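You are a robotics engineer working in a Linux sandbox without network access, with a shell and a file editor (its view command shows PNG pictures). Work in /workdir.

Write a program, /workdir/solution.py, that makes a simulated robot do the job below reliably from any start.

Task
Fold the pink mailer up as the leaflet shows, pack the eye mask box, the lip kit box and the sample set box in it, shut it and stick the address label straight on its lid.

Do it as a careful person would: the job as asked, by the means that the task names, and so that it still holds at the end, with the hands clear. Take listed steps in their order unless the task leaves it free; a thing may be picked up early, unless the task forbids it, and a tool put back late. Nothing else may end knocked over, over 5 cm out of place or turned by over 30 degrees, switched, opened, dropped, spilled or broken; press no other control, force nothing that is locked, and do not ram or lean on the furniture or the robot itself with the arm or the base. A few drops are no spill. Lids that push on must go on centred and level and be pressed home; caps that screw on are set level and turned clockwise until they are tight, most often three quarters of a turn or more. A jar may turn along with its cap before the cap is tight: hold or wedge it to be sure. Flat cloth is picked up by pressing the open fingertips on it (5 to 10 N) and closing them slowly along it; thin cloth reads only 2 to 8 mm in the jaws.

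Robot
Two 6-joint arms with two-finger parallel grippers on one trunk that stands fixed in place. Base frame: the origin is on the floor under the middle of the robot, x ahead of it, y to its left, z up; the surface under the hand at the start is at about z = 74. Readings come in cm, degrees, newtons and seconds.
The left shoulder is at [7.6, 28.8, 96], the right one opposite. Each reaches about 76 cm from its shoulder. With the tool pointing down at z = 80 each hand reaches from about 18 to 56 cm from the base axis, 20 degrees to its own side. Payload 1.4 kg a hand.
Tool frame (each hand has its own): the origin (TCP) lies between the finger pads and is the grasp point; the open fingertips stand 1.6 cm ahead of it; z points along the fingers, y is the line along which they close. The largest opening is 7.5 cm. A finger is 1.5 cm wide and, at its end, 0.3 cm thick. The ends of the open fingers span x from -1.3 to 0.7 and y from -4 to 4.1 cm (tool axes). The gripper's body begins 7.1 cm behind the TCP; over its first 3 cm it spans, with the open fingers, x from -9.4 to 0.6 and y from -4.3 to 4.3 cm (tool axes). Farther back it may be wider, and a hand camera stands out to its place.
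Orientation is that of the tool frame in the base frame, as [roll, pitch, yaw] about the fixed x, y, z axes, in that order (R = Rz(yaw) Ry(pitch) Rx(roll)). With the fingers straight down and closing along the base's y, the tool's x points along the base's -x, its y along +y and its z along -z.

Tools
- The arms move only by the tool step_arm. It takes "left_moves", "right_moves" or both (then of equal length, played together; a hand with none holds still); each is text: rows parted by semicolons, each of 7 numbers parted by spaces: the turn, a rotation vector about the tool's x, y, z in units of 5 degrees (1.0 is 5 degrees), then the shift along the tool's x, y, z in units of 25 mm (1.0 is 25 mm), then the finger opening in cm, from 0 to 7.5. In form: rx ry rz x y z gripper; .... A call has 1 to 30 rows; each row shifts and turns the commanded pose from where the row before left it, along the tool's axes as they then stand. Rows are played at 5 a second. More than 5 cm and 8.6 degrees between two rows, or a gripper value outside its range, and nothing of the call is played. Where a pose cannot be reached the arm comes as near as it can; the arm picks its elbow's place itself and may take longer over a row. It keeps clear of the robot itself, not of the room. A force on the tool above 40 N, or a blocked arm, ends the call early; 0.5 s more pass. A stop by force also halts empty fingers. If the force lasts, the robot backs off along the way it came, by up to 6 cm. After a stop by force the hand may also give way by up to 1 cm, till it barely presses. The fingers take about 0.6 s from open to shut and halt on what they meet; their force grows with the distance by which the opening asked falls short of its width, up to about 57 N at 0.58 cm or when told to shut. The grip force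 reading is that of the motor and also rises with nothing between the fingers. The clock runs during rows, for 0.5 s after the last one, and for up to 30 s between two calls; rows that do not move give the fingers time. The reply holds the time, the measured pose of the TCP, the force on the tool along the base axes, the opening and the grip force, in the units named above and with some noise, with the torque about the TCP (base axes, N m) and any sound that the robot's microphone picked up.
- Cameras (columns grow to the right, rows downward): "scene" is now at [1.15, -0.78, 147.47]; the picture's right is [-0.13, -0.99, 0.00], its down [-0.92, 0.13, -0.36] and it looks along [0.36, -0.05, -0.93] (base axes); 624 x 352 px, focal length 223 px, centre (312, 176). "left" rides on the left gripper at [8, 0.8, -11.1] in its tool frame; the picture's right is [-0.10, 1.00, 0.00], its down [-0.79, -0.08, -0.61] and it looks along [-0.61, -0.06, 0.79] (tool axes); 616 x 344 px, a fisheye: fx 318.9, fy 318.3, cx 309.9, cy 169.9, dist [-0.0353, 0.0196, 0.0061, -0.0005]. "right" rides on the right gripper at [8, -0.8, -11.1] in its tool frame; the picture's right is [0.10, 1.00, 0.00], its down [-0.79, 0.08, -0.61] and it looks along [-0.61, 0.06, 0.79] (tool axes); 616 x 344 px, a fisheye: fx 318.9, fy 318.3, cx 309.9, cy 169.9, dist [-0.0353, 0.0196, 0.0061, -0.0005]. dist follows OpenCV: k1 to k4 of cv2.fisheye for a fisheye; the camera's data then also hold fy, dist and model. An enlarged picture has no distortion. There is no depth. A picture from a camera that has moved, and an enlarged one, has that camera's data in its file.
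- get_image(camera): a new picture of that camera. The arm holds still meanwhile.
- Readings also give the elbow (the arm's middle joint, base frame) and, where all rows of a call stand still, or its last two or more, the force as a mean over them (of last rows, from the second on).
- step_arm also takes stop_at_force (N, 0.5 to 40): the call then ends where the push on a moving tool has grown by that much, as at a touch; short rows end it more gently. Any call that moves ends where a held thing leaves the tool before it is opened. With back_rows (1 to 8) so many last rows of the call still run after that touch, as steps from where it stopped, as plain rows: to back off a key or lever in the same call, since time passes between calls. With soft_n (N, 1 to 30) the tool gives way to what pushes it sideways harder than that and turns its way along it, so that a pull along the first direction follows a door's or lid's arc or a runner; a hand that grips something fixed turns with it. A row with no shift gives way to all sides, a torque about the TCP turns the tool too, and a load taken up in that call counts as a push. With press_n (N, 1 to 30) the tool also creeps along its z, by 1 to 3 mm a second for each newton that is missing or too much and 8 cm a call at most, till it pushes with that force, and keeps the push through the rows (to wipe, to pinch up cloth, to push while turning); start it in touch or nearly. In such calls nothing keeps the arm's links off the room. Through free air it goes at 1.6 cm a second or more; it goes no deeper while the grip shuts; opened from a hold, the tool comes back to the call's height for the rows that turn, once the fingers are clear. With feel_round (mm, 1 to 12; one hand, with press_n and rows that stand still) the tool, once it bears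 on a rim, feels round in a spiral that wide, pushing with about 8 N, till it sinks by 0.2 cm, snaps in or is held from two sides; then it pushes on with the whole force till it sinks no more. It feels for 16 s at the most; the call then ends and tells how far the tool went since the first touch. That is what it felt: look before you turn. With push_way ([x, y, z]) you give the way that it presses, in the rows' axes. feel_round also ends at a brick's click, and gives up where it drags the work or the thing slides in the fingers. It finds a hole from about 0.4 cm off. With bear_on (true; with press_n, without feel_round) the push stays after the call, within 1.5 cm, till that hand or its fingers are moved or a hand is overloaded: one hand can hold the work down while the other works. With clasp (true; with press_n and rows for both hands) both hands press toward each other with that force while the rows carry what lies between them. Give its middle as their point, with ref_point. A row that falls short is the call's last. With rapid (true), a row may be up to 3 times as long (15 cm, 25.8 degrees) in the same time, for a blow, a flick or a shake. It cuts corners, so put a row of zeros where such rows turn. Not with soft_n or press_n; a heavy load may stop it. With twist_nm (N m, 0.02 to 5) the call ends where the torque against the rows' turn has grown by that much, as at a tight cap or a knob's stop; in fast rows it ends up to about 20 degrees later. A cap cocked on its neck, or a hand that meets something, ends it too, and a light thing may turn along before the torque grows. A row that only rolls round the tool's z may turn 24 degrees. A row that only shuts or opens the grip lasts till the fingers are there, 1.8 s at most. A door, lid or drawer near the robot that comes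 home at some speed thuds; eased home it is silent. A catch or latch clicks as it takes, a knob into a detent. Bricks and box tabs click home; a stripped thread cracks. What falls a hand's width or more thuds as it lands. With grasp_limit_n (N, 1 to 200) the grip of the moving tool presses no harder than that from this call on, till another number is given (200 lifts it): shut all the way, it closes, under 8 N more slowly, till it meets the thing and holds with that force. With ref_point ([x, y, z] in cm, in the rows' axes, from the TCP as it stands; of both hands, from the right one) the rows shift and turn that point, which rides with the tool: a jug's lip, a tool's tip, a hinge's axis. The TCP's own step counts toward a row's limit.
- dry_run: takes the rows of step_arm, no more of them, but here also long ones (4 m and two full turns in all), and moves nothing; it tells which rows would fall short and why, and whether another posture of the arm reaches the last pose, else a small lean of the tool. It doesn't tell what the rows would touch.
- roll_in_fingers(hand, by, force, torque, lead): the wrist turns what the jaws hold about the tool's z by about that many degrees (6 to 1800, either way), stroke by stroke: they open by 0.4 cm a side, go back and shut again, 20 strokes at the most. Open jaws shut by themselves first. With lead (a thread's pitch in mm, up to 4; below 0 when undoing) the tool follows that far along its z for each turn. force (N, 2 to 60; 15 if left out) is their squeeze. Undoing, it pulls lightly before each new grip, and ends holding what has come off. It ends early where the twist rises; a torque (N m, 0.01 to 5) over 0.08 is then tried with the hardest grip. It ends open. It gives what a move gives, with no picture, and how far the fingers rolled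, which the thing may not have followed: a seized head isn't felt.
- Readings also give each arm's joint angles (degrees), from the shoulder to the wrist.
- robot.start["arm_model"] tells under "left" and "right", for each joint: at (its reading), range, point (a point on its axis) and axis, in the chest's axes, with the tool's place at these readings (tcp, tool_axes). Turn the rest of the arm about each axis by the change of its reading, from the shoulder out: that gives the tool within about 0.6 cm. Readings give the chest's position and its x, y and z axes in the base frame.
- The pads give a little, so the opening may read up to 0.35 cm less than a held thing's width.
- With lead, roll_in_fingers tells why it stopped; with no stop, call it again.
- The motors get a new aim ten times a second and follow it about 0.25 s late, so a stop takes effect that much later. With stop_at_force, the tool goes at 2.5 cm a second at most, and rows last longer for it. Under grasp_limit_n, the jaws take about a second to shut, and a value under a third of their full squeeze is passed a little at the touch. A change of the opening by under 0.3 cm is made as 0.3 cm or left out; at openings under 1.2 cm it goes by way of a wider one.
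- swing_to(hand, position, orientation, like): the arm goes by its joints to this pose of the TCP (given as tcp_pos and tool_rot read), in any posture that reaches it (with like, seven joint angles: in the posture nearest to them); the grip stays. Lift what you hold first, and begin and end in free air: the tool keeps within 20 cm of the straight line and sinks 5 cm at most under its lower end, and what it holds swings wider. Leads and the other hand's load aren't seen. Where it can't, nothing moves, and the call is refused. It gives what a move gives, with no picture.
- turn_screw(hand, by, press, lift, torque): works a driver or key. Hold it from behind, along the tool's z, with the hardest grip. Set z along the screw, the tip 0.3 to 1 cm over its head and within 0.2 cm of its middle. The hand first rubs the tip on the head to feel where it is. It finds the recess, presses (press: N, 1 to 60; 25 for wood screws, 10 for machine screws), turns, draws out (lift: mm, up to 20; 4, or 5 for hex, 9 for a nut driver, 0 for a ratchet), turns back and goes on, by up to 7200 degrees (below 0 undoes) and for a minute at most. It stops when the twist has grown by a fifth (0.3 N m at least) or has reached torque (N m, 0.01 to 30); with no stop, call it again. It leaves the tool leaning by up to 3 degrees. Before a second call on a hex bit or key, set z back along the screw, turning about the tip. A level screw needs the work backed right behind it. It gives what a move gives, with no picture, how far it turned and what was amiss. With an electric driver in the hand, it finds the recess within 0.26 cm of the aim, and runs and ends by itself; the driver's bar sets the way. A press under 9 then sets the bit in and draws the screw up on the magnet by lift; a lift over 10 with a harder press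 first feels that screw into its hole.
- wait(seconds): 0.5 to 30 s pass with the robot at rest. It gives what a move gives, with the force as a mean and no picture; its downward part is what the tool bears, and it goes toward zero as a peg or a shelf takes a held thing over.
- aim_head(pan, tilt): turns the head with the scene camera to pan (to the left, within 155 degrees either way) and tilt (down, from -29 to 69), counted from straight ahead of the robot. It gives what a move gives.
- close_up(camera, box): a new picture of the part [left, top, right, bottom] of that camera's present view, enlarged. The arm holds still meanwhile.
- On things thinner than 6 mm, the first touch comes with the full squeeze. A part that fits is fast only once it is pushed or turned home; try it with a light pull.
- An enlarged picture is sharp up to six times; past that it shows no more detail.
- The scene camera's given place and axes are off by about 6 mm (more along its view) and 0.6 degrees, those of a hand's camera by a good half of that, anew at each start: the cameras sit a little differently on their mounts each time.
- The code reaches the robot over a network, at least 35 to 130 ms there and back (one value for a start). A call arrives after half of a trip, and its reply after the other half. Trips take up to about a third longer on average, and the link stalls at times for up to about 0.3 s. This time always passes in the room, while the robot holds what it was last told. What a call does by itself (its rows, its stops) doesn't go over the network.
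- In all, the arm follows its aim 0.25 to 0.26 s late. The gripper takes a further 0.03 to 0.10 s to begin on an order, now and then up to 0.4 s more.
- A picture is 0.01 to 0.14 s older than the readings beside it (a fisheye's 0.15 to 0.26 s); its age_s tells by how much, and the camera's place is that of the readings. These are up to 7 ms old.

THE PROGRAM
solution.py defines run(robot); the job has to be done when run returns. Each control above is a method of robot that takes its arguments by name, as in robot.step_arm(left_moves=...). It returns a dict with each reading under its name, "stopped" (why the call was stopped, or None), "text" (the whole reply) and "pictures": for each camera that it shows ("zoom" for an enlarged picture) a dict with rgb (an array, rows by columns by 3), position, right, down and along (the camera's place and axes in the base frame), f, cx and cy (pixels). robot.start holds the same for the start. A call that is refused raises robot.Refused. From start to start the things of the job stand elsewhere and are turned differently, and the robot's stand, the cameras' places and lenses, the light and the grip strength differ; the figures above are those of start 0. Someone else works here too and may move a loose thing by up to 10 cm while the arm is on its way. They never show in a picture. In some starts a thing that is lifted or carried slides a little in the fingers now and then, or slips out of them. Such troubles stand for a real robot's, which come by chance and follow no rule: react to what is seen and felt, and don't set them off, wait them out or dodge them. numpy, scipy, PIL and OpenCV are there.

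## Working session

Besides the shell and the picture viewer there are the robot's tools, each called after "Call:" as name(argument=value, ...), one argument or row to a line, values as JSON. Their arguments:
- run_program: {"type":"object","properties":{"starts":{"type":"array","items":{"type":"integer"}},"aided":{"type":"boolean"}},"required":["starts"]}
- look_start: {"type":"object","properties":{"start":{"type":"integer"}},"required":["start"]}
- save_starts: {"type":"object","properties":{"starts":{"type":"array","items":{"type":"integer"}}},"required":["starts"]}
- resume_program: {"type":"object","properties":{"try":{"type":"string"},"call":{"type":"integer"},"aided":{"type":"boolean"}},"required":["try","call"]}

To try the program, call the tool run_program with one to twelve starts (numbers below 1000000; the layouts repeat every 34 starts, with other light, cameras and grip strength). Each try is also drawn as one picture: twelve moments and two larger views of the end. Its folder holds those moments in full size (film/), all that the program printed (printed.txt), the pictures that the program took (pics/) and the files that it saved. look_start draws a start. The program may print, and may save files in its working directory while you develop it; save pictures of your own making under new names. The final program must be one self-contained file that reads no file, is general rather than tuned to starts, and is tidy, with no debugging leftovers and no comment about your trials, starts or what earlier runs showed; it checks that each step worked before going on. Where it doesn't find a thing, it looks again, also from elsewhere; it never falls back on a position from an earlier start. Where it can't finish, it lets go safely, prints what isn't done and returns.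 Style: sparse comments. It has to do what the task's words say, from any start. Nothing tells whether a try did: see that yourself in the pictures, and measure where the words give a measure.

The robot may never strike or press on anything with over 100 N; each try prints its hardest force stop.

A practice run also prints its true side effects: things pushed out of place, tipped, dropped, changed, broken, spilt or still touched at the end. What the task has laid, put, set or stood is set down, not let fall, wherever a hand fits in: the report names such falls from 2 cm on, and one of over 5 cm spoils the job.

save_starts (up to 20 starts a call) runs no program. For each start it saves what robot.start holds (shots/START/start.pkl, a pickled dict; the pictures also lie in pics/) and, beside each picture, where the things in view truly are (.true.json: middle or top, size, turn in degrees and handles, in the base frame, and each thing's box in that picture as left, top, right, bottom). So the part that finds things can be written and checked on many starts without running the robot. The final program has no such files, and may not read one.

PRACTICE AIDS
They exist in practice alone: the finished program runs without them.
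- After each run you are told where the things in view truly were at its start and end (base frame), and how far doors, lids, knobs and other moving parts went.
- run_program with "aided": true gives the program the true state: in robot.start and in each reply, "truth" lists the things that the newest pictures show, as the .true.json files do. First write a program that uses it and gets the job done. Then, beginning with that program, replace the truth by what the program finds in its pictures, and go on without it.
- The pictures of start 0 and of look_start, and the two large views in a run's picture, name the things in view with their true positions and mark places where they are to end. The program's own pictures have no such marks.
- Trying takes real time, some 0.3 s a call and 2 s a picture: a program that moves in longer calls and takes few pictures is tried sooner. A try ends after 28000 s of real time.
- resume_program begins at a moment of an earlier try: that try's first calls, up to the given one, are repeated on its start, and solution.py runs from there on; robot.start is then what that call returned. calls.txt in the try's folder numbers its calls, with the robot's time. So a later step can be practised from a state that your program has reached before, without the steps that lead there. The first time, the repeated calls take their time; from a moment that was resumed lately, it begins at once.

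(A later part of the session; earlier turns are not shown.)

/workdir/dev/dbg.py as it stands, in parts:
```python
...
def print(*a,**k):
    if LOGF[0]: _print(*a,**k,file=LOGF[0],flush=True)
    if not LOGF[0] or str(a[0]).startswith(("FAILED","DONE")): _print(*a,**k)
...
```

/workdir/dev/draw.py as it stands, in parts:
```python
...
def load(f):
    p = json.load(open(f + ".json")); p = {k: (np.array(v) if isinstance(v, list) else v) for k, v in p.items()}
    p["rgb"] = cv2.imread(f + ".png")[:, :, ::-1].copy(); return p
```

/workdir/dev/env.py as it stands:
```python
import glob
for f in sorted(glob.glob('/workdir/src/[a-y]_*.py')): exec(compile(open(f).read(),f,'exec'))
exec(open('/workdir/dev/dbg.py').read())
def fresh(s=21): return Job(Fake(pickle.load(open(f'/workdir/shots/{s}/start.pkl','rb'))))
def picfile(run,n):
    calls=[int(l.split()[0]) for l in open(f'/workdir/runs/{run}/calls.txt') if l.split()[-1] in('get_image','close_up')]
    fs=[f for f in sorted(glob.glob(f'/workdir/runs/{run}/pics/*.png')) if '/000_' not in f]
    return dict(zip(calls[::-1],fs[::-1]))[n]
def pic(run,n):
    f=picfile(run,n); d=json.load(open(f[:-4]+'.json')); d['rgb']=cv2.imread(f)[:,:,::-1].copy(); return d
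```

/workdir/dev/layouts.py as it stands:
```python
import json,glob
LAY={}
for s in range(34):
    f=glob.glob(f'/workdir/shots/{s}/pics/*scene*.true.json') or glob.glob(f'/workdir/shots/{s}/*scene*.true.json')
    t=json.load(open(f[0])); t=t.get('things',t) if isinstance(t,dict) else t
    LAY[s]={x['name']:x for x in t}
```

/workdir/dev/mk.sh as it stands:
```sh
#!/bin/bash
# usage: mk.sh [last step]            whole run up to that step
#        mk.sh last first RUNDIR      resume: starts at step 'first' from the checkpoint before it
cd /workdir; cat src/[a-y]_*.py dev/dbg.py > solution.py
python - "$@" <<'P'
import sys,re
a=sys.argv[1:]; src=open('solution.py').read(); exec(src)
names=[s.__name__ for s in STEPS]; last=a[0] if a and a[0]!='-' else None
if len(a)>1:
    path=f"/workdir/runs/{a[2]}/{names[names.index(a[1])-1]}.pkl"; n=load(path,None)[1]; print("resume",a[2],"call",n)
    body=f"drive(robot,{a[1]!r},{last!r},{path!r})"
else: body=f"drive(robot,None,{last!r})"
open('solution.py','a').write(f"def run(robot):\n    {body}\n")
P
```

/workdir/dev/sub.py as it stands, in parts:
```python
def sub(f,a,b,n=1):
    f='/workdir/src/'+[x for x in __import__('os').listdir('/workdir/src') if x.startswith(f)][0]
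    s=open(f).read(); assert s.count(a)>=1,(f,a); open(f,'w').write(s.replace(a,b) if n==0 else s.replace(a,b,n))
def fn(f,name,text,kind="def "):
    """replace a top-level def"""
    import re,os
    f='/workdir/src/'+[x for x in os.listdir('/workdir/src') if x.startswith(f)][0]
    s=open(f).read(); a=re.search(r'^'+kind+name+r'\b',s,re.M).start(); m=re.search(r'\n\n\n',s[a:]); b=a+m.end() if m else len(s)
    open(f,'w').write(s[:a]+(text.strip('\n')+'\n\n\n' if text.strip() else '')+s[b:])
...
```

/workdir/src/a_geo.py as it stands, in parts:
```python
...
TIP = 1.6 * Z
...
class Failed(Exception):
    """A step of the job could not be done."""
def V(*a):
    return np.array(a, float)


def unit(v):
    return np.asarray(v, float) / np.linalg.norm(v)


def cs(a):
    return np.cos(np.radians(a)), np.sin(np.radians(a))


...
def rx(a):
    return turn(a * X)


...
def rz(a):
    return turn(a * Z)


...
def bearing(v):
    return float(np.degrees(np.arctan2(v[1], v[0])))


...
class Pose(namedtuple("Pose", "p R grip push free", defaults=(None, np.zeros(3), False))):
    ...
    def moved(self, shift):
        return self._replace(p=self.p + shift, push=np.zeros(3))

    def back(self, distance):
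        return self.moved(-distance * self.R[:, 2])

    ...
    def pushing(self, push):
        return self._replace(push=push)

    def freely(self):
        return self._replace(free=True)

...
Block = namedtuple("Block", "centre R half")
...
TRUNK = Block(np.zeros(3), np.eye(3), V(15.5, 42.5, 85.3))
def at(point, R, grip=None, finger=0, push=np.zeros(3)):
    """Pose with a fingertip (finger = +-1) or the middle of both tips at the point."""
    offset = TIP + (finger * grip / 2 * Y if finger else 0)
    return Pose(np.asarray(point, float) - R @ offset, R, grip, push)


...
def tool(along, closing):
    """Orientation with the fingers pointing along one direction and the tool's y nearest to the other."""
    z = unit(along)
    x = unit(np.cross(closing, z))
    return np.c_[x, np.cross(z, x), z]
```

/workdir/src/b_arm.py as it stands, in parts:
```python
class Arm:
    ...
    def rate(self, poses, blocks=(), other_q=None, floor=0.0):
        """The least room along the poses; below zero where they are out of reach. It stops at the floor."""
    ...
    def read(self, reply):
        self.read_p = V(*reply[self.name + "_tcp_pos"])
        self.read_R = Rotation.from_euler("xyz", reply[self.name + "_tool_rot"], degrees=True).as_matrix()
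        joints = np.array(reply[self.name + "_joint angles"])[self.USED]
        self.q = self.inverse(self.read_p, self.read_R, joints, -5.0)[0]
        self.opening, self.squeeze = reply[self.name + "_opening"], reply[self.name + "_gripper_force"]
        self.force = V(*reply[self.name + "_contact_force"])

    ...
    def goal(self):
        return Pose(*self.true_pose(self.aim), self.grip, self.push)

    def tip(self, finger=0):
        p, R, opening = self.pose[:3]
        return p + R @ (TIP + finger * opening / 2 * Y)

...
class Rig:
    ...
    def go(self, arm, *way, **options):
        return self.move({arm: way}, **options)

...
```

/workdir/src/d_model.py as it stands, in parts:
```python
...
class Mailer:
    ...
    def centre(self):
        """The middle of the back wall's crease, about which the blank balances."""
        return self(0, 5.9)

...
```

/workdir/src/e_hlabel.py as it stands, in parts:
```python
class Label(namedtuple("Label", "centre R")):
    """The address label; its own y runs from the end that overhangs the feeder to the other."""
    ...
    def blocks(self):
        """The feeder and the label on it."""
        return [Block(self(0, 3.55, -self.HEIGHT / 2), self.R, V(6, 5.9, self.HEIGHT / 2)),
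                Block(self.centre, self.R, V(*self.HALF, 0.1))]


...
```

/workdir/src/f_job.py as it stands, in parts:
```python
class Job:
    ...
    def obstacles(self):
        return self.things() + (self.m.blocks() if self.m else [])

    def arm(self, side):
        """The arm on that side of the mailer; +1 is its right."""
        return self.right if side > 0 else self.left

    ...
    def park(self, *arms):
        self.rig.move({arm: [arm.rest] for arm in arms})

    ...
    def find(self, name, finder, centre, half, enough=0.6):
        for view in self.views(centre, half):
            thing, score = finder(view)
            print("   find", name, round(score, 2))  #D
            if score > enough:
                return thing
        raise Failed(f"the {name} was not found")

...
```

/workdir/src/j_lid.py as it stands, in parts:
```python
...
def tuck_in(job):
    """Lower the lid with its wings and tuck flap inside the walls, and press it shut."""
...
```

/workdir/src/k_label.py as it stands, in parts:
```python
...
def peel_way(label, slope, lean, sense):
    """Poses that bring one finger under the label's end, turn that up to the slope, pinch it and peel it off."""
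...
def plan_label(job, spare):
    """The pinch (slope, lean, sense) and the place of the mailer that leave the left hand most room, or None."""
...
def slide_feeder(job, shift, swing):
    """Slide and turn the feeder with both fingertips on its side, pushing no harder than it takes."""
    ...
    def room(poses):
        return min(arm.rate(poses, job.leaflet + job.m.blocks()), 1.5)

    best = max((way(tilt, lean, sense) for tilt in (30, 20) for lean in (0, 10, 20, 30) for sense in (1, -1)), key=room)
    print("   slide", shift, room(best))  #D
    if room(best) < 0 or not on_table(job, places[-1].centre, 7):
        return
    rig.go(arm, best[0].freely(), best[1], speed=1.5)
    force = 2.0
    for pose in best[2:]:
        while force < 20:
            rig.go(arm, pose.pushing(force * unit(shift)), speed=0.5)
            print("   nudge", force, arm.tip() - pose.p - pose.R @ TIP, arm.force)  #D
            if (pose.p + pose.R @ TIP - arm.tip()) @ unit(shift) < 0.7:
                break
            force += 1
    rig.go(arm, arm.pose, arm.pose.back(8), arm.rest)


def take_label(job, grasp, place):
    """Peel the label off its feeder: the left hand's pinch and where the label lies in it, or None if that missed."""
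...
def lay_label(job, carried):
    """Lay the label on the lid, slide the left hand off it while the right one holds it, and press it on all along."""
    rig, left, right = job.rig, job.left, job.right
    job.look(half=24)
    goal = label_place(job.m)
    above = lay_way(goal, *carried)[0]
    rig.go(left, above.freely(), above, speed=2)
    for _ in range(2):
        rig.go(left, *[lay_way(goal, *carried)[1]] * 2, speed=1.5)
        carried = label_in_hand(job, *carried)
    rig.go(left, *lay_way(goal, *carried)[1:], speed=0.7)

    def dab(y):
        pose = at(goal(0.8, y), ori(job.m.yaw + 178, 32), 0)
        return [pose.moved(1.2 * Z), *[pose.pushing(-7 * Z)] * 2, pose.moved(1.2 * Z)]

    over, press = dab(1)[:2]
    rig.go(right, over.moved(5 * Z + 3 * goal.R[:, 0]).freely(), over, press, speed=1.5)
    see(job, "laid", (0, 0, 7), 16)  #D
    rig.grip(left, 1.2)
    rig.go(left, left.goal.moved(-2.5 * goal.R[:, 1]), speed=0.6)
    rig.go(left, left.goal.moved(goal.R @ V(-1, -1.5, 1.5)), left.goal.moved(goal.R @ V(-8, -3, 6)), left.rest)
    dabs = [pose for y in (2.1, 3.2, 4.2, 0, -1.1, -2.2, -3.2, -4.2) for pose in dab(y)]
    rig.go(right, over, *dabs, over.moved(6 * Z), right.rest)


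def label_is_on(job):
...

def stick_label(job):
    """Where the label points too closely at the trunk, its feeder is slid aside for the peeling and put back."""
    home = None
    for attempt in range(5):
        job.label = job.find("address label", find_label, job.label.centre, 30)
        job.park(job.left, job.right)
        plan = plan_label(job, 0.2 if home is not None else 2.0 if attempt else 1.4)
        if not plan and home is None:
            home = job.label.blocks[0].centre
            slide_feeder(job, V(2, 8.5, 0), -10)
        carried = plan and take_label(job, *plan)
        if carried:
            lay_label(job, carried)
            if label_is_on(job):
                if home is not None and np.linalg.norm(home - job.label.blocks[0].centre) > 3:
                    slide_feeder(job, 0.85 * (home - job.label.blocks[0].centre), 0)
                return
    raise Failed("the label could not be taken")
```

View /workdir/m1.png

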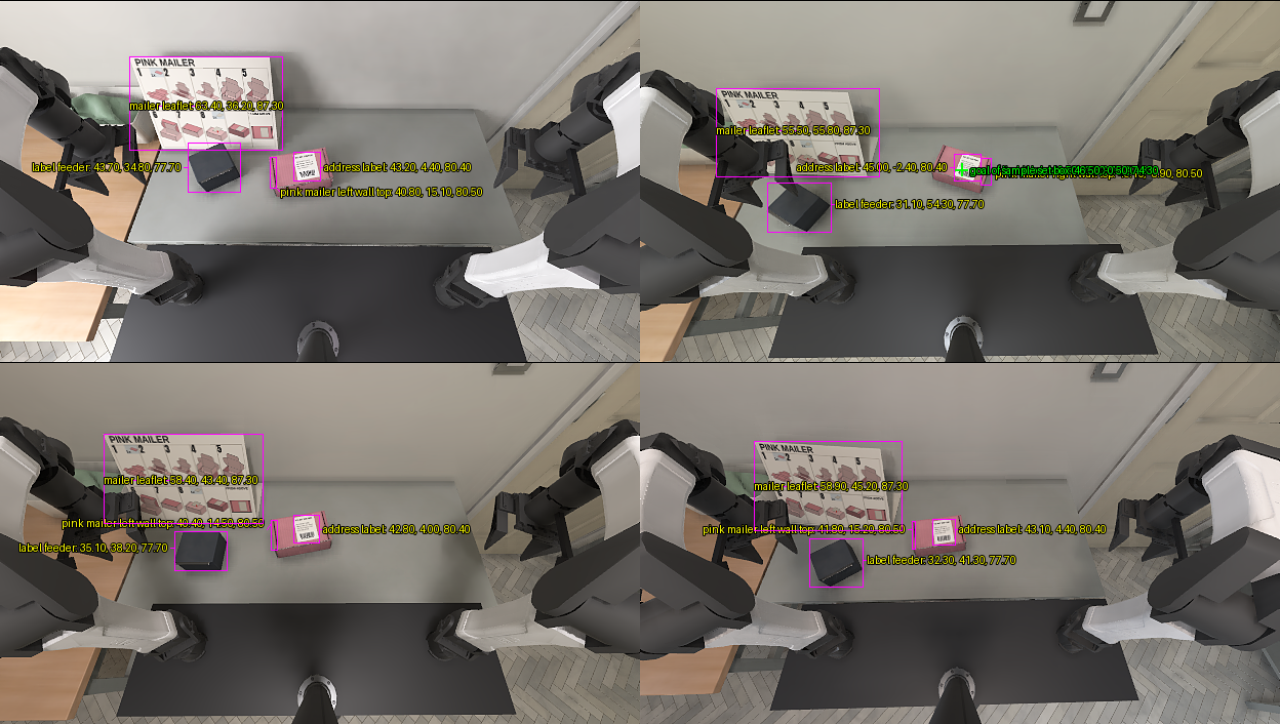

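```bash
cd /workdir && cat src/h_walls.py
```

```text
def ear_pose(m, angle, lean, grip=0, radius=2.4, height=2.9, slope=None, finger=0):
    """Fingers pointing at the back right ear's crease along the slope, their tips where it would be at that angle."""
    R, (c, s) = m.bent(earBR=angle if slope is None else slope).frame("earBR"), cs(lean)
    point = m.bent(earBR=angle).on("earBR", 8.98 + radius, 5.9 + height)
    return at(point, tool(R @ V(-c, -s, 0), R[:, 2]), grip, finger)


def scoop_pose(m, lean, angle, radius, slope=82):
    return ear_pose(m, angle, lean, 4, radius, slope=slope, finger=-1)


def handle_pose(m, angle, wall, grip=0):
    return ear_pose(m.bent(back=wall), angle, 34, grip, height=3.6)


def side_tool(m, side, tilt, lean):
    """Fingers closing across a side wall, pointing inward by the tilt and towards the lid by the lean."""
    (c, s), (cl, sl) = cs(tilt), cs(lean)
    return tool(m.R @ V(-side * s * cl, sl, -c * cl), m.R @ V(-c, 0, side * s))


def front_pose(m, angle, grip, off=0.0):
    """The left hand's pinch of the front wall from above."""
    m = m.bent(front=angle)
    R, (c, s) = m.frame("front"), cs(32)
    return at(m.on("front", -4.5, -9.7, CARD / 2 + off), tool(R @ V(s, c, 0), R[:, 2]), grip)


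def choose_places(job):
    """Shift the working places so that the blank and the left hand stay clear of the feeder, leaflet and wall."""
    blocks, blank = job.fixtures(), job.m

    def blank_room(shift):
        job.shift = shift
        rims = np.vstack([job.place(36, 1, -113).rim(), job.place(39, 1, -96).bent(back=60).rim()])
        return min(distance(blocks, rims).min(), 2.5) + shift @ (0.5, 0.15)

    def hand_room(y):
        m = Mailer.lying(39, y, -88, blank.angles).bent(back=88)
        return 0.1 * y + sum(min(*[job.left.clearance(job.left.joints_for(pose)[0], blocks, 0) for pose in way], 2.0)
                             for way in (flap_approach(m, -1), back_ear_way(m, -1)[:6]))

    job.shift = max((V(x, y) for x in (0, -1, -2) for y in range(0, -9, -1)), key=blank_room)
    job.left_y = max(range(-4, -17, -2), key=hand_room)
    print("   places", job.shift, job.left_y)  #D


def drag_places(m, goal):
    return [m.towards(goal, share) for share in np.linspace(0, 1, 2 + int(apart(m, goal) / 3))]


def plan_scoop(job, goal):
    """The right hand's lean and the left hand's hold for taking the blank to the goal by its ear, or None."""
    m, things, arm = job.m, job.things(), job.right
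    places = drag_places(m, goal)
    room = [distance(things, place.rim()).min() for place in places]
    if min(room) < min(1.0, room[0], room[-1]) - 0.3 or not on_table(job, m(16, 8.8), 1):
        return None
    for lean in (0, -8, 8, -15):
        poses = [scoop_pose(m, lean, *p) for p in ((0, 7), (56, 5.4), (3, 7, 48), (42, 2.4, 45))]
        way = [poses[0].moved(6 * Z), *poses, *[ear_pose(place, 45, lean) for place in places]]
        if arm.rate(way, things, floor=1.0) < 1.0:
            continue
        joints = [arm.joints_for(pose)[0] for pose in poses]
        if max(q[2] for q in joints[:2]) > STIFF_ELBOW:
            continue
        for point in (m(u, v, CARD) for u, v in ((-4, 5), (-7, 5), (-4, 8.8), (-11, 3))):
            for tilt, swing in ((12, 8), (12, -30), (20, 0), (3, 0)):
                hold = at(point, ori(bearing(point - job.left.points[0]) + swing, tilt), 7)
                if all(job.left.rate([hold, hold.moved(8 * Z)], things, q, 1.5) > 1.5 for q in joints):
                    return lean, hold
    return None


def shove_blank(job):
    m, goal = job.m, job.place(36, -2, -100)
    edges = ((19, 5.5, Y), (19, -5.5, -Y), (22.4, 3, X), (22.4, -3, X), (7.7, 26, X), (13.5, 19.3, X), (3.5, 29.3, Y),
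             (4, -12.1, -Y), (10, -11.9, -Y), (14.4, -8.5, X), (14.4, 8.5, X))
    contacts = [(m(k * u, v), m.R @ (normal * (k, 1, 1))) for u, v, normal in edges for k in (-1, 1)]
    place = shove(job, m, goal, contacts, m.rim(), 14.5, job.things())
    if not place:
        raise Failed("the blank cannot be brought within reach")
    job.m = m.placed(place.centre, place.R)
    job.look(shift=2, spin=8, half=42)


def scoop(job, lean, hold):
    """Lift the back right ear off the table and pinch it, while the left hand holds the blank; False if that missed."""
    rig, arm, left, planned = job.rig, job.right, job.left, job.m
    over = scoop_pose(planned, lean, 0, 7)
    rig.go(left, hold.moved(8 * Z).freely(), hold.moved(3 * Z))
    rig.go(arm, over.moved(6 * Z).freely(), over.moved(3 * Z), over.moved(3 * Z))
    if job.look(dict(earBR=2 + planned["earBR"] / 2), arm) > 2.5:
        return False
    m, hold = job.m, hold.carried(planned, job.m)
    inward = -m.R[:, 0]

    def tip(*place):
        return scoop_pose(m, lean, *place)

    rig.move({left: [hold.moved(Z), hold, hold.pushing(-16 * Z)], arm: [tip(0, 7).moved(1.3 * Z)]}, speed=0.7)
    if m["earBR"] < 18:
        down, edge = tip(-0.5, 6.44), tip(-0.5, 5.44)
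        rig.go(arm, down, down.pushing(-4 * Z), edge.pushing(-3 * Z), edge.pushing(6 * inward - 4 * Z), speed=0.7)
        # Easing off lets the fingertip sink to the table again, so that it bears on the whole edge of the card.
        rig.go(arm, *[edge.pushing(a * inward - b * Z) for a, b in ((2.5, 7), (2.5, 7), (6, 7), (6, 3.5))])
        rig.go(arm, *[tip(a, 5.44).pushing(6 * (cs(a / 2)[0] * inward - cs(a / 2)[1] * Z)) for a in range(4, 57, 4)])
        peek(job, arm, "lifted")  #D
        rig.go(arm, tip(45, 6.2), tip(25, 8, 65), speed=2)
    rig.go(arm, tip(6, 7, 48), speed=2)
    rig.go(arm, tip(9, 5, 48), tip(20, 3.6, 48), tip(42, 2.4, 45), speed=1)
    rig.go(arm, *[ear_pose(m, 45, lean, grip, finger=-1) for grip in (3, 2, 1)], *[ear_pose(m, 45, lean)] * 3)
    rig.go(left, hold.moved(Z), hold.moved(8 * Z), left.rest)
    job.m = m.bent(earBR=42)
    print("   scooped", lean, arm.opening)  #D
    return PINCHED < arm.opening < 1


def release(job, *arms, opening=3.0, back=8.0):
    """Open the fingers of the hands that are down where they are, and draw them back."""
    poses = {arm: arm.pose.opened(max(opening, arm.opening)) for arm in arms if arm.tip()[2] < TABLE + 18}
    if poses:
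        job.rig.move({arm: [pose] * 3 + [pose.back(back)] for arm, pose in poses.items()}, grasp_limit_n=200)


def fetch_blank(job):
    """Bring the flat blank to the working place; ends with its back right ear in the right hand."""
    rig, arm, goal = job.rig, job.right, job.place(36, 1, -113).bent(earBR=42)
    job.park(job.left, arm)
    job.look(half=42)
    for _ in range(8):
        for _ in range(12):
            plan = plan_scoop(job, goal)
            if plan:
                break
            shove_blank(job)
        if plan and scoop(job, *plan):
            lean = plan[0]
            drag = [ear_pose(m.bent(back=6), 45, lean) for m in drag_places(job.m, goal)]
            rig.go(arm, *drag, ear_pose(goal, 42, lean), speed=2)
            job.m = goal
            if arm.opening > PINCHED and job.look() < 3:
                m = job.m
                rig.go(arm, *[ear_pose(m, 42, lean, 1.5)] * 2, handle_pose(m, 42, 0, 1.5), *[handle_pose(m, 42, 0)] * 4)
                if arm.opening > PINCHED:
                    return
        release(job, arm, back=4)
        job.park(job.left, arm)
        job.m = job.m.bent(earBR=min(job.m["earBR"], 12))
        job.look(dict(earBR=8), half=42)
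    raise Failed("the blank could not be picked up")


def take_stock(job):
    """Let go of the mailer and see how its walls and ears have sprung back."""
    release(job, job.left, job.right, opening=4)
    job.park(job.left, job.right)
    job.m = Mailer.lying(*job.m.t[:2], job.m.yaw, job.m.angles).bent(front=42, back=42)
    job.look(dict(front=12, back=12), shift=2, spin=8, half=42)
    job.look(dict(front=3, back=4, lid=2, earBR=10, earFR=8, earBL=8, earFL=8), half=42)


def regain_ear(job):
    """Take the back right ear again where it stands."""
    rig, arm, m, wall = job.rig, job.right, job.m, job.m["back"]
    if wall < 16:
        return fetch_blank(job)
    wide = handle_pose(m, max(m["earBR"], 42 - wall / 3), wall, 5.5)
    rig.go(arm, wide.back(7).freely(), wide, speed=2)
    rig.go(arm, wide.opened(2), *[wide.opened(0)] * 4)
    print("   ear again", arm.opening)  #D


def crease_back_wall(job):
    """Fold the back wall well over by its ear and keep it there, so that it will stand by itself."""
    rig, arm = job.rig, job.right

    def sweep(wall):
        m = first.towards(last, np.clip((wall - 20) / 70, 0, 1))
        return handle_pose(m, np.interp(wall, (0, 60, 90, 115), (42, 22, 10, 0)), wall)

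    for _ in range(4):
        first, last = job.m, job.place(38, 0, -80)
        if arm.opening > PINCHED:
            rig.go(arm, *[sweep(wall) for wall in (*range(10, 141, 10), 145) if wall > first["back"]])
            see(job, "over")  #D
            rig.call("wait", seconds=25)
            rig.go(arm, *map(sweep, range(140, 79, -10)))
            job.m = last.bent(back=80, earBR=14)
        print("   creased", arm.opening)  #D
        if arm.opening > PINCHED:
            return
        take_stock(job)
        regain_ear(job)
    raise Failed("the back wall could not be creased")


def catch_front_wall(job):
    """Lean the back wall back till the floor tips up, take the front wall and set the floor down again."""
    rig, left, right = job.rig, job.left, job.right
    first, last = job.m, job.place(39, 1, -102)
    leaning = [handle_pose(first.towards(last, t), 14 + 10 * t, 80 - 40 * t) for t in np.linspace(0, 1, 6)]
    rig.go(right, *leaning, speed=2, spin=4)
    if right.opening < PINCHED:
        return False
    job.m = last.placed(last.centre, turn(-26 * last.R[:, 0]) @ last.R).bent(back=66, earBR=24)
    job.look(dict(back=6, lid=3, front=2 + last["front"] / 4, wingR=8), lift=1.2)
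    tipped = job.m
    wide = front_pose(tipped, 30, 7, -1.5)
    rig.go(left, wide.back(6).moved(6 * Z).freely(), wide.back(6), wide, speed=2)
    rig.go(left, *[front_pose(tipped, 30, *p) for p in ((5, -1), (3, -0.5), (1, 0), (0, 0), (0, 0), (0, 0))])
    print("   front", left.opening)  #D
    if left.opening < PINCHED:
        release(job, left, opening=7)
        job.park(left)
        rig.go(right, *leaning[::-1], speed=2, spin=4)
        job.m = first
        return False
    flat, shares = job.place(39, 1, -96), np.linspace(0, 1, 8)
    rig.move({left: [front_pose(tipped.towards(flat, t), 30 + 62 * t, 0) for t in shares],
              right: [handle_pose(last.towards(flat, t), 24, 40 + 50 * t, 1.5) for t in shares]}, together=True)
    job.m = flat.bent(back=75, earBR=15)
    release(job, right, back=6)
    job.park(right)
    see(job, "lowered")  #D
    return left.opening > PINCHED


def regain_front_wall(job):
    """Pinch a front wall that has sprung back half way, and bring it upright to the working place."""
    rig, left, m, angle = job.rig, job.left, job.m, job.m["front"]
    rig.go(left, front_pose(m, angle, 5).back(7).freely(), front_pose(m, angle, 5), speed=2)
    rig.go(left, front_pose(m, angle, 2), *[front_pose(m, angle, 0)] * 4)
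    print("   front regained", left.opening)  #D
    if left.opening < PINCHED:
        return False
    job.m = job.place(42, 0, -99)
    way = [front_pose(m.towards(job.m, t), angle + (92 - angle) * t, 0) for t in np.linspace(0, 1, 8)]
    rig.go(left, *way, speed=1.5)
    return left.opening > PINCHED


def raise_front_wall(job):
    """Ends with the left hand holding the front wall upright and the floor down on the table."""
    rig, left = job.rig, job.left
    for _ in range(5):
        if regain_front_wall(job) if job.m["front"] > 32 else catch_front_wall(job):
            rig.go(left, left.goal.pushing(-6 * Z), speed=1)
            rig.go(left, left.pose.opened(0), *[left.pose.opened(1.5)] * 3)
            job.m = job.m.bent(front=68)
            job.look(dict(front=8, back=8, lid=1, earBR=10, wingR=8))
            m = job.m = job.m.bent(front=90)
            rig.go(left, front_pose(m, 85, 1.5), *[front_pose(m, 91, 0)] * 4, front_pose(m, 91, 0).pushing(-3 * Z))
            print("   front again", left.opening)  #D
            if left.opening > PINCHED:
                return
        take_stock(job)
        if job.m["front"] <= 32:
            regain_ear(job)
            crease_back_wall(job)
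    raise Failed("the front wall could not be raised")


def back_ear_way(m, side):
    """Poses in which a fingertip pushes a back ear right round; low down where the wall is loose, or it would open."""
    name, loose, outward = "earB" + "LR"[side > 0], m["back"] < 82, side * m.R[:, 0]
    m = m.bent(back=63) if loose else m
    way = [at(m.bent(**{name: a}).on(name, side * 12.4, 7.5 if loose else 8.3, -0.35),
              side_tool(m, side, 45, np.interp(a, (0, 130), (18 * (side < 0), 42))), 0)
           for a in (-20, *range(0, 166 if loose else 196, 15))]
    return [way[0].moved(5 * outward + 5 * Z).freely(), way[0].moved(3 * outward), *way]


def front_ear_way(m, side):
    def tip(angle):
        c, s = cs(angle)
        height, tilt, lean = (3.8, 20, np.interp(angle, (0, 120), (10, 0))) if side > 0 else (4.6, 35, 16)
        point = m(side * (9 + 3.6 * c + 0.4 * s), -5.9 + 3.6 * s - 0.6 * c, height)
        return at(point, side_tool(m, side, tilt, lean), 0)

    return [tip(-30).moved(8 * Z).freely(), tip(-30).moved(3 * Z), *map(tip, range(-30, 181, 15))]


def push_ear(job, side, way, seconds):
    rig, arm = job.rig, job.arm(side)
    rig.go(arm, *way[:3])
    rig.go(arm, *way[3:], speed=2)
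    see(job, "ear", (4 * side, 0, 3), 20)  #D
    rig.call("wait", seconds=float(seconds))
    rig.go(arm, *way[:6:-1], way[7].moved(5 * side * job.m.R[:, 0] + 7 * Z))


def fold_ears(job, side, enough, holds=(1, 1)):
    """Push the back and the front ear of a side round; the longer (s) they are held, the less they spring back."""
    back, front = "earB" + "LR"[side > 0], "earF" + "LR"[side > 0]
    for seconds in (holds, np.maximum(holds, 12), (20, 20)):
        if min(job.m[back], job.m[front]) >= enough:
            return
        if job.m[back] < enough:
            loose = job.m["back"] < 82
            push_ear(job, side, back_ear_way(job.m, side), seconds[0] + 9 * loose)
            job.m = job.m.bent(back=61 if loose else job.m["back"], **{back: 82})
        if job.m[front] < enough:
            push_ear(job, side, front_ear_way(job.m, side), seconds[1])
            job.m = job.m.bent(**{front: 88})
        job.park(job.arm(side))
        job.look({"front": 2, "back": 5, "lid": 1, "wingR": 5, back: 12, front: 12}, half=28)
    if min(job.m[back], job.m[front]) < enough - 10:
        raise Failed("an ear does not stay folded")


def pull_back_wall(job):
    """Pinch the back right ear from above and pull its wall upright; it falls back less far than before."""
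    rig, arm, m = job.rig, job.right, job.m

    def ear(wall, grip, angle=90):
        point = m.bent(back=wall, earBR=angle).on("earBR", 12.18, 9.1)
        return at(point, side_tool(m, 1, 0, 35 + 0.4 * (wall - 90)), grip)

    wide = ear(m["back"], 5, m["earBR"])
    rig.go(arm, wide.back(8).freely(), wide)
    rig.go(arm, ear(m["back"], 2), *[ear(m["back"], 0)] * 4, grasp_limit_n=200)
    print("   back ear", arm.opening)  #D
    if arm.opening > PINCHED:
        rig.go(arm, *[ear(wall, 0) for wall in (*np.linspace(m["back"], 94, 5), 94)])
        see(job, "pulled", (4, 0, 3), 20)  #D
        rig.go(arm, *[ear(84, 0)] * 2)
        job.m = m.bent(back=76)
    release(job, arm, back=7)
    job.look(dict(front=2, back=5, earBR=8, earFR=6))


def clamp_ears(job):
    """Pinch both right ears lightly, drag the back one down till its wall is upright and grip; False if it is not."""
    rig, arm, m = job.rig, job.right, job.m

    def both(wall, grip):
        """Only the last centimetre of the fingers grips, so their tips have to be in the gap between the ears."""
        point = m.bent(back=wall, earBR=90).on("earBR", 14.42 + job.overlap, 7.2)
        return at(point, side_tool(m, 1, 0, 22 + 0.4 * (wall - 77)), grip)

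    wall = m["back"]
    wide = both(wall, 6).moved(2.5 * max(cs(m["earBR"])[0], 0) * m.R[:, 0])
    rig.go(arm, wide.back(9).freely(), wide)
    rig.settle(arm, both(wall, 1.5))
    start = arm.goal
    # The first touch on thin card is often harder than asked for.
    for opening in (1.5, 1.9, 1.3, 1.7, 2.1, 1.4, 1.8, 2.2, 1.6, 2.0):
        rig.go(arm, *[start.opened(opening)] * 3, grasp_limit_n=4)
        rig.go(arm, *[start.opened(0)] * 7, grasp_limit_n=1)
        print("   both ears", arm.opening, arm.squeeze)  #D
        if arm.squeeze < 9:
            break
    for _ in range(9):
        short = 87 - job.m["back"]
        if abs(short) < 2.5 or wall > 106 or not PINCHED < arm.opening < DOUBLE:
            break
        wall += np.sign(short) * np.clip(0.7 * abs(short) + 4 * (wall == m["back"]), 3, 10)
        rig.go(arm, *[both(wall, 0).moved(start.p - both(m["back"], 0).p)] * 2, speed=0.5)
        job.look(dict(back=5, lid=0.5), shift=0.3, spin=1)
    print("   dragged", arm.opening, arm.squeeze, wall)  #D
    rig.go(arm, *[arm.goal] * 5, grasp_limit_n=200)
    print("   clamped", arm.opening, m.local(arm.tip()))  #D
    return PINCHED < arm.opening < DOUBLE and 83 < job.m["back"] < 91


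def clamp_walls(job):
    """With the left hand on the front wall, get both walls upright in one pinch of the right hand."""
    for _ in range(7):
        fold_ears(job, 1, 66)
        if job.m["back"] < 72:
            pull_back_wall(job)
        if job.m["back"] < 69:
            continue
        if clamp_ears(job):
            release(job, job.left, opening=2)
            job.park(job.left)
            job.m = job.m.bent(earBR=88, earFR=88)
            if walls_upright(job):
                return
            regain_walls(job)
        else:
            release(job, job.right, back=9)
            job.overlap += -0.25 if job.overlap > 0.1 else 0.7
            job.m = job.m.bent(back=min(job.m["back"], 75))
            job.look(dict(front=2, back=6, earBR=8, earFR=6))
    raise Failed("the back wall could not be set upright")


def walls_upright(job):
    """Whether the right hand still has both ears; a wall that it has lost springs far back."""
    job.m = job.m.bent(front=89)
    job.look(dict(front=13, back=4, lid=1), spin=5)
    return job.right.opening > PINCHED and job.m["front"] > 80 and job.m["back"] > 81


def regain_walls(job):
    """Begin again at the front wall; the next pinch of the ears goes farther onto the one that was lost."""
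    job.overlap = np.clip(job.overlap + 0.2 * (job.m["front"] <= 80) - 0.25 * (job.m["back"] <= 81), -0.05, 0.9)
    take_stock(job)
    raise_front_wall(job)
```

```bash
cd /workdir && nproc && cat > /tmp/a.py <<'E'
exec(open('dev/env.py').read())
exec(open('dev/layouts.py').read())
from multiprocessing import Pool
job,n=load('runs/117_start578/failed.pkl',None)
print(job.label.centre,bearing(job.label.R[:,0]),job.table, job.left.error[:6])
j0,n=load('runs/117_start578/tuck_in.pkl',None); print(j0.label.centre,bearing(j0.label.R[:,0]))
print(sorted((round(L['address label']['centre'][0],1),round(L['address label']['centre'][1],1),L['address label']['yaw'],s) for s,L in LAY.items() if 'address label' in L)[:12])
def f(a):
    x,y,yaw=a
    job.label=label=Label(V(x,y,81.5),rz(yaw)); best=(-9,)
    for lean,sense in [(s*l,s) for l in (0,12,-12,24,-24,36,48,60,70) for s in (1,-1)]:
        for slope in (15,28,40,50,60,68):
            best=max(best,(job.left.rate(peel_way(label,slope,lean,sense),job.obstacles(),floor=best[0]),slope,lean,sense))
    return best
xs=(19.5,21,22.5,24,26); ys=(39,42,45,47,49)
for yaw in (-70,-82,-95,-110):
    with Pool(4) as p: r=p.map(f,[(x,y,yaw) for x in xs for y in ys])
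    print('yaw',yaw,ys)
    for i,x in enumerate(xs): print(x,' | '.join('%4.1f %2d %3d %2d'%b for b in r[i*5:i*5+5]))
E
time python /tmp/a.py
```

```text
2
[21.2 45.2 81.5] -80.0 Block(centre=array([42.5,  3. , 73. ]), R=array([[1., 0., 0.],
       [0., 1., 0.],
       [0., 0., 1.]]), half=array([27.5, 59.5,  1. ])) [ 1.06 -0.58 -0.37 -2.41  1.97 -2.04]
[22.07 38.31 81.5 ] -85.0
[(21.4, 38.8, -83.0, 0), (23.9, 45.1, -78.0, 12), (25.1, 46.1, -114.0, 11), (27.3, 39.9, -120.0, 28), (28.1, 56.1, -119.0, 29), (28.3, 40.9, -98.0, 31), (29.2, 32.2, -53.0, 18), (29.3, 39.5, -58.0, 33), (29.6, 33.4, -54.0, 23), (29.7, 32.4, -87.0, 3), (30.5, 43.0, -116.0, 6), (30.9, 36.2, -103.0, 5)]
yaw -70 (39, 42, 45, 47, 49)
19.5 -0.3 15   0  1 | -1.3 60 -24 -1 | -0.9 68   0  1 |  0.7 60  24 -1 |  2.3 68  12 -1
21 -3.1 15   0  1 | -3.0 60   0  1 | -0.8 60   0  1 |  0.8 60  24 -1 |  2.3 68  12 -1
22.5 -2.5 60   0  1 | -2.4 60   0  1 | -0.9 68  24 -1 |  1.1 68  24 -1 |  2.3 68  12 -1
24 -2.0 68 -24  1 | -2.0 68 -24  1 | -0.5 68  24 -1 |  1.5 68  24 -1 |  2.4 68  12 -1
26  0.0 68 -24  1 |  0.0 68 -24  1 |  0.1 68  24 -1 |  2.0 68  24 -1 |  2.6 68  12 -1
yaw -82 (39, 42, 45, 47, 49)
19.5 -3.7 68 -12  1 | -2.2 15  24 -1 | -0.1 50  24 -1 |  1.7 50  24 -1 |  2.6 68  12 -1
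21 -3.8 60 -12 -1 | -2.5 40  24 -1 |  0.1 40  24 -1 |  1.8 60  24 -1 |  2.6 68   0 -1
22.5 -2.8 60   0  1 | -1.0 68   0  1 |  0.5 50  24 -1 |  2.0 68  24 -1 |  2.6 68   0 -1
24 -2.4 60   0  1 | -1.2 60   0  1 |  1.0 68  24 -1 |  2.0 68  12 -1 |  2.7 68   0 -1
26 -1.3 68 -24  1 | -0.7 68  24 -1 |  1.9 68  24 -1 |  2.5 68  12 -1 |  3.0 68   0 -1
yaw -95 (39, 42, 45, 47, 49)
19.5 -1.9 15  24 -1 | -1.5 15  12 -1 |  1.1 40  24 -1 |  2.5 68  12 -1 |  2.6 68  12 -1
21 -3.2 15  24 -1 | -1.2 28  24 -1 |  1.3 40  24 -1 |  2.5 68  12 -1 |  3.1 68   0 -1
22.5 -2.7 68 -12  1 | -0.6 28  24 -1 |  1.7 50  24 -1 |  2.6 68  12 -1 |  3.2 68   0 -1
24 -2.2 68  24 -1 | -0.0 68  24 -1 |  2.0 68  24 -1 |  2.6 68  12 -1 |  3.2 68   0 -1
26 -0.4 68   0  1 |  1.3 68  24 -1 |  2.5 68  12 -1 |  2.9 68   0 -1 |  3.2 68 -12 -1
yaw -110 (39, 42, 45, 47, 49)
19.5 -1.8 28   0  1 | -0.3 15   0 -1 |  1.9 40  12 -1 |  2.6 68  12 -1 |  3.2 68   0 -1
21 -1.4 15  12 -1 | -0.1 40  24 -1 |  2.2 40  12 -1 |  2.6 68   0 -1 |  3.2 68   0 -1
22.5 -1.3 28  24 -1 |  0.8 40  24 -1 |  2.4 60  12 -1 |  3.1 68   0 -1 |  3.2 68   0 -1
24 -0.2 15   0  1 |  1.7 50  24 -1 |  2.6 68  12 -1 |  3.2 68   0 -1 |  3.2 68   0 -1
26  1.5 68  24 -1 |  2.1 68  12 -1 |  3.2 68   0 -1 |  3.2 68   0 -1 |  3.7 68 -12 -1
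real	1m12.396s
user	2m19.409s
sys	0m0.322s
```

```bash
cd /workdir && cp -r src dev/src_117 && cat dev/sub.py && cat > /tmp/ed.py <<'E'
exec(open('/workdir/dev/sub.py').read())
sub('k_l','''    force = 2.0
    for pose in best[2:]:
        while force < 20:
            rig.go(arm, pose.pushing(force * unit(shift)), speed=0.5)
            print("   nudge", force, arm.tip() - pose.p - pose.R @ TIP, arm.force)  #D
            if (pose.p + pose.R @ TIP - arm.tip()) @ unit(shift) < 0.7:
                break
''','''    force, ahead, aside = 2.0, unit(shift), np.zeros(3)
    for pose in best[2:]:
        while force < 20:
            rig.go(arm, pose.moved(aside).pushing(force * ahead), speed=0.5)
            miss = pose.p + pose.R @ TIP - arm.tip()
            aside = np.clip(aside + 0.3 * (miss - miss @ ahead * ahead), -2.5, 2.5)
            print("   nudge", force, -miss, arm.force, aside)  #D
            if miss @ ahead < 0.7:
                break
''')
sub('k_l','''        return [pose.moved(1.2 * Z), *[pose.pushing(-7 * Z)] * 2, pose.moved(1.2 * Z)]

    over, press = dab(1)[:2]
    rig.go(right, over.moved(5 * Z + 3 * goal.R[:, 0]).freely(), over, press, speed=1.5)
''','''        return [pose.moved(1.2 * Z), *[pose.pushing(-force * Z) for force in (0, 1, 3.5, 7, 7)], pose.moved(1.2 * Z)]

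    over = dab(1)[0]
    rig.go(right, over.moved(5 * Z + 3 * goal.R[:, 0]).freely(), over, speed=1.5)
    rig.go(right, *dab(1)[:-1], speed=0.6)
''')
sub('k_l','''    dabs = [pose for y in (2.1, 3.2, 4.2, 0, -1.1, -2.2, -3.2, -4.2) for pose in dab(y)]
    rig.go(right, over, *dabs, over.moved(6 * Z), right.rest)
''','''    rig.go(right, over)
    for y in (2.1, 3.2, 4.2, 0, -1.1, -2.2, -3.2, -4.2):
        rig.go(right, *dab(y), speed=0.6)
    rig.go(right, right.goal.moved(6 * Z))
    job.park(left, right)
''')
fn('k_l','stick_label','''def stick_label(job):
    """Where the label points too closely at the trunk, its feeder is slid aside for the peeling and put back."""
    places = []
    for attempt in range(7):
        job.label = job.find("address label", find_label, job.label.centre, 30)
        job.park(job.left, job.right)
        feeder = job.label.blocks[0].centre
        plan = plan_label(job, (2.0 if attempt else 1.4, 1.2, 0.2)[len(places)])
        if not plan and len(places) < 2:
            places.append(feeder)
            far = np.clip(TRUNK.half[1] + 6.5 - job.label.centre[1], 4, 11)
            slide_feeder(job, far * V(0.2, 1, 0), -far)
        carried = plan and take_label(job, *plan)
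        if carried:
            lay_label(job, carried)
            if label_is_on(job):
                if places and np.linalg.norm(places[0] - feeder) > 2.5:
                    slide_feeder(job, 0.9 * (places[0] - feeder), 0)
                return
    raise Failed("the label could not be taken")
''')
E
python /tmp/ed.py && dev/mk.sh - stick_label 117_start578
```

```text
def sub(f,a,b,n=1):
    f='/workdir/src/'+[x for x in __import__('os').listdir('/workdir/src') if x.startswith(f)][0]
    s=open(f).read(); assert s.count(a)>=1,(f,a); open(f,'w').write(s.replace(a,b) if n==0 else s.replace(a,b,n))
def fn(f,name,text,kind="def "):
    """replace a top-level def"""
    import re,os
    f='/workdir/src/'+[x for x in os.listdir('/workdir/src') if x.startswith(f)][0]
    s=open(f).read(); a=re.search(r'^'+kind+name+r'\b',s,re.M).start(); m=re.search(r'\n\n\n',s[a:]); b=a+m.end() if m else len(s)
    open(f,'w').write(s[:a]+(text.strip('\n')+'\n\n\n' if text.strip() else '')+s[b:])
def meth(f,name,text):
    """replace a method"""
    import re,os
    f='/workdir/src/'+[x for x in os.listdir('/workdir/src') if x.startswith(f)][0]
    s=open(f).read(); a=re.search(r'^    def '+name+r'\(',s,re.M).start(); m=re.search(r'\n\n(?=    def |    @|\n)',s[a:]); b=a+m.start()
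    open(f,'w').write(s[:a]+text.strip('\n')+s[b:])
resume 117_start578 call 273
```

Call:
resume_program(
  try="117_start578",
  call=273,
)

```text
start 578: the program ran to its end; ended at 711 s after 70 calls; force stops 0; side effects: none; picture: runs/118_start578/film.png
truly, at the start (base frame, cm): pink mailer middle [30.8, 7.3, 74.1], turned -103.0 degrees; eye mask box middle [32.4, -26.6, 74.8], turned 145.0 degrees; pink mailer inside top [31.2, 7.2, 74.3], turned -103.0 degrees; lip kit box middle [26.0, -43.5, 74.8], turned -168.0 degrees; sample set box middle [51.3, -22.8, 74.8], turned -83.0 degrees; address label middle [21.4, 38.8, 81.5], turned -83.0 degrees; pink mailer back wall middle [39.7, 5.3, 74.1], turned to -0.0 degrees (shut 90.0, open 0.0); pink mailer left outer wall middle [33.5, 19.5, 74.1], turned to -0.0 degrees (shut 90.0, open 0.0); pink mailer front wall middle [22.0, 9.2, 74.1], turned to 0.0 degrees (shut 90.0, open 0.0); pink mailer left back ear middle [42.1, 16.7, 74.1], turned to 0.0 degrees (shut 90.0, open 0.0); pink mailer left front ear middle [24.7, 20.6, 74.1], turned to -0.0 degrees (shut 90.0, open 0.0); pink mailer left wall top middle [34.3, 22.9, 74.1], turned to 0.0 degrees (shut 90.0, open 0.0); pink mailer right outer wall middle [28.1, -4.9, 74.1], turned to -0.0 degrees (shut 90.0, open 0.0); pink mailer right back ear middle [37.0, -6.0, 74.1], turned to 0.0 degrees (shut 90.0, open 0.0); pink mailer left inner wall middle [35.0, 26.2, 74.1], turned to 0.0 degrees (shut 90.0, open 0.0); pink mailer right front ear middle [19.6, -2.1, 74.1], turned to -0.0 degrees (shut 90.0, open 0.0)
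truly, at the end (base frame, cm): pink mailer middle [46.0, 0.1, 74.1], turned -98.0 degrees; address label middle [45.3, -2.3, 80.4], turned -97.0 degrees; label feeder middle [25.2, 49.6, 77.7], turned -96.0 degrees; mailer leaflet middle [58.4, 41.2, 87.3], turned -90.0 degrees; pink mailer right wall top middle [44.8, -8.9, 80.5], turned to 82.3 degrees (shut 90.0, open 0.0)
truly, parts that move: pink mailer back wall turns from 90 (shut) to 0 (open) degrees: -0 at the start, -1 to 136.8 on the way, 90.8 at the end; pink mailer left outer wall turns from 90 (shut) to 0 (open) degrees: -0 at the start, -0 to 90.4 on the way, 90.4 at the end; pink mailer front wall turns from 90 (shut) to 0 (open) degrees: 0 at the start, 0 to 89.5 on the way, 89.4 at the end; pink mailer left back ear turns from 90 (shut) to 0 (open) degrees: 0 at the start, -0.5 to 162.8 on the way, 89.5 at the end; pink mailer left front ear turns from 90 (shut) to 0 (open) degrees: -0 at the start, -0 to 153.1 on the way, 90.9 at the end; pink mailer left wall top turns from 90 (shut) to 0 (open) degrees: 0 at the start, 0 to 98.5 on the way, 81.9 at the end; pink mailer right outer wall turns from 90 (shut) to 0 (open) degrees: -0 at the start, -0 to 90.4 on the way, 89.6 at the end; pink mailer right back ear turns from 90 (shut) to 0 (open) degrees: 0 at the start, -1.2 to 149 on the way, 89.5 at the end
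DONE
```

```bash
cd /workdir && cut -c1-150 runs/118_start578/log.txt; cat > /tmp/a.py <<'E'
exec(open('dev/env.py').read())
job,n=load('runs/118_start578/stick_label.pkl',None)
arm=job.left; feeder=job.label.blocks[0]; print(feeder.centre,bearing(feeder.R[:,0]), arm.limits.T)
for shift,swing in ((V(0,-9.5,0),0),(V(0,-9.5,0),10),(V(1.5,-9.5,0),10),(V(2,-8,0),10)):
  side = -np.sign(shift @ feeder.R[:, 0])
  places = [Block(feeder.centre + t * shift, rz(t * swing) @ feeder.R, None) for t in np.linspace(0, 1, 13)]
  print(shift,swing)
  for tilt in (30,20,12):
    out=[]
    for lean in (0,10,20,30,40):
      for sense in (1,-1):
        c, s = cs(tilt)
        R = feeder.R @ rx(-lean) @ tool(V(-side * s, 0, -c), sense * Y)
        touch = at(feeder.centre + feeder.R @ V(6.3 * side, -0.5, 0), R, 5.5)
        near = touch.moved(1.8 * side * feeder.R[:, 0])
        out.append(arm.rate([near.back(7), near, *[touch.carried(feeder, place) for place in places]],job.leaflet+job.m.blocks()))
    print(tilt,np.round(out,1))
E
python /tmp/a.py
```

```text
STEP stick_label
   find address label 0.78
   slide [ 2.12 10.6   0.  ] 1.5
   nudge 2.0 [0.07 0.25 0.13] [ 0.3 -2.  -0.3] [-0.01  0.   -0.04]
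   nudge 2.0 [ 1.07 -0.47 -0.18] [ 1.5 -4.8 -0.1] [-0.34  0.07  0.01]
   nudge 2.0 [ 1.49 -1.28 -0.46] [ 1.  -7.9 -1.5] [-0.85  0.17  0.15]
   nudge 3.0 [ 1.07 -1.31 -0.35] [ 0.7 -7.3 -0.6] [-1.23  0.25  0.26]
   nudge 4.0 [ 0.83 -1.29 -0.23] [ 0.8 -7.9 -0.7] [-1.54  0.31  0.33]
   nudge 5.0 [ 0.72 -1.2  -0.19] [ 1.6 -8.6 -0.6] [-1.82  0.36  0.38]
   nudge 6.0 [ 0.71 -1.2  -0.09] [ 2.  -8.4 -0.8] [-2.1   0.42  0.41]
   nudge 7.0 [ 0.49 -1.14  0.02] [ 1.9 -9.1  1. ] [-2.3   0.46  0.4 ]
   nudge 8.0 [ 0.32 -1.1  -0.08] [  2.6 -10.5  -0.4] [-2.46  0.49  0.43]
   nudge 9.0 [ 0.14 -0.88  0.02] [ 2.6 -9.9 -0.9] [-2.5   0.51  0.42]
   nudge 10.0 [ 0.18 -0.85  0.07] [  2.2 -12.3  -1.9] [-2.5   0.53  0.4 ]
   nudge 11.0 [ 0.29 -0.73  0.23] [  1.6 -11.3   0.2] [-2.5   0.56  0.33]
   nudge 11.0 [ 0.39 -0.81  0.01] [  1.1 -11.4  -0.2] [-2.5   0.59  0.33]
   nudge 12.0 [ 0.36 -0.34  0.35] [  0.8 -14.   -0.7] [-2.5   0.61  0.23]
   nudge 12.0 [ 0.05 -0.11  0.28] [  0.8 -13.4  -0.7] [-2.5   0.62  0.14]
   nudge 12.0 [ 0.03 -0.13  0.29] [  0.3 -12.9  -1. ] [-2.5   0.62  0.06]
   nudge 12.0 [-0.15 -0.03  0.15] [  0.3 -12.   -1.2] [-2.46  0.61  0.01]
   nudge 12.0 [-0.19  0.01  0.22] [  1.3 -11.5  -0.9] [-2.41  0.6  -0.05]
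   nudge 12.0 [-0.57  0.27  0.2 ] [ -0.3 -13.8   0.4] [-2.22  0.56 -0.12]
   nudge 12.0 [-0.28  0.26  0.2 ] [  0.3 -11.9   1.4] [-2.13  0.55 -0.18]
   nudge 12.0 [-0.18  0.3   0.17] [  0.2 -11.5   0.4] [-2.06  0.53 -0.23]
   nudge 12.0 [-0.62  0.3  -0.08] [ -0.1 -14.3  -0.2] [-1.87  0.49 -0.21]
   nudge 12.0 [-0.72  0.34 -0.11] [  0.9 -12.7  -1.8] [-1.64  0.45 -0.17]
   find address label 0.82
   plan 3.2 (40, 12, -1) [47.  0.] -100
   LOOK 306 (46.7,-0.0,-97) moved [-0.3 -0. ] 3 share 0.69/125   | 
   LABEL 308 [22.65 50.24 82.16] -95.9 share 1.0 []
   LABEL 310 [22.78 50.22 82.1 ] -96.2 share 0.89 []
   PEEK 312 under 
   LABEL 315 [22.78 50.22 82.1 ] -96.2 share 0.0 []
   LOOK 316 (46.7,-0.0,-97) moved [ 0. -0.] 0 share 0.69/124   | 
   LABEL 320 [47.21 -1.65 85.35] -97.7 share 0.7 off [-0.72 -0.02  0.04] [ 0.   -1.05 -0.05  0.33  2.86] []
   box [ 0.29 -0.09  0.  ] 0.051696501333623246
   LABEL 323 [47.02 -2.31 85.21] -97.5 share 0.7 off [-0.02  0.05  0.1 ] [-1.23 -0.93  0.14  0.43  1.1 ] []
   box [ 0.33 -0.18  0.  ] -0.13867330381988552
   SEE 327 laid 
   LOOK 342 (46.7,0.0,-97) moved [-0.1  0. ] -0 share 0.69/125  lid=95 | 
   LABEL 343 [45.92 -2.31 80.6 ] -97.0 share 1.0 off [ 0.41 -0.55  0.02] [-0.82  1.25 -0.    0.55  0.  ] []
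   slide [ 0.04 -9.25  0.  ] -1.2916973625187131
SAVED stick_label call 343 t None
DONE
[25.9  48.98 77.75] -100.0 [[-148.  -88.    2.  -88.    2. -118.]
 [ 173.  118.  175.   88.  178.  118.]]
[ 0.  -9.5  0. ] 0
30 [-24.5 -18.2 -23.5 -21.9 -24.  -25.7 -29.  -27.8 -31.6 -33.7]
20 [-16.3  -1.3 -13.5  -9.3 -17.2 -18.1 -19.1 -23.2 -29.  -26.5]
12 [-15.2   4.3 -12.5   1.9  -9.9  -5.6 -13.  -18.2 -18.3 -23. ]
[ 0.  -9.5  0. ] 10
30 [-24.5 -18.2 -23.5 -21.9 -24.  -25.7 -29.  -27.8 -31.6 -33.7]
20 [-16.3  -1.3 -13.5  -9.3 -17.2 -18.1 -19.1 -23.2 -29.  -26.5]
12 [-15.2   4.3 -12.5   1.9  -9.9  -5.6 -13.  -18.2 -18.3 -23. ]
[ 1.5 -9.5  0. ] 10
30 [-24.5 -18.2 -23.5 -21.9 -24.  -25.7 -29.  -27.8 -31.6 -33.7]
20 [-16.3  -1.3 -13.5  -9.3 -17.2 -18.1 -19.1 -23.2 -29.  -26.5]
12 [-15.2   4.3 -12.5   1.9  -9.9  -5.6 -13.  -18.2 -18.3 -23. ]
[ 2. -8.  0.] 10
30 [-24.5 -18.2 -23.5 -21.9 -24.  -25.7 -29.  -27.8 -31.6 -33.7]
20 [-16.3  -1.3 -13.5  -9.3 -17.2 -18.1 -19.1 -23.2 -29.  -26.5]
12 [-15.2   4.3 -12.5   1.9  -9.9  -5.6 -13.  -18.2 -18.3 -23. ]
```

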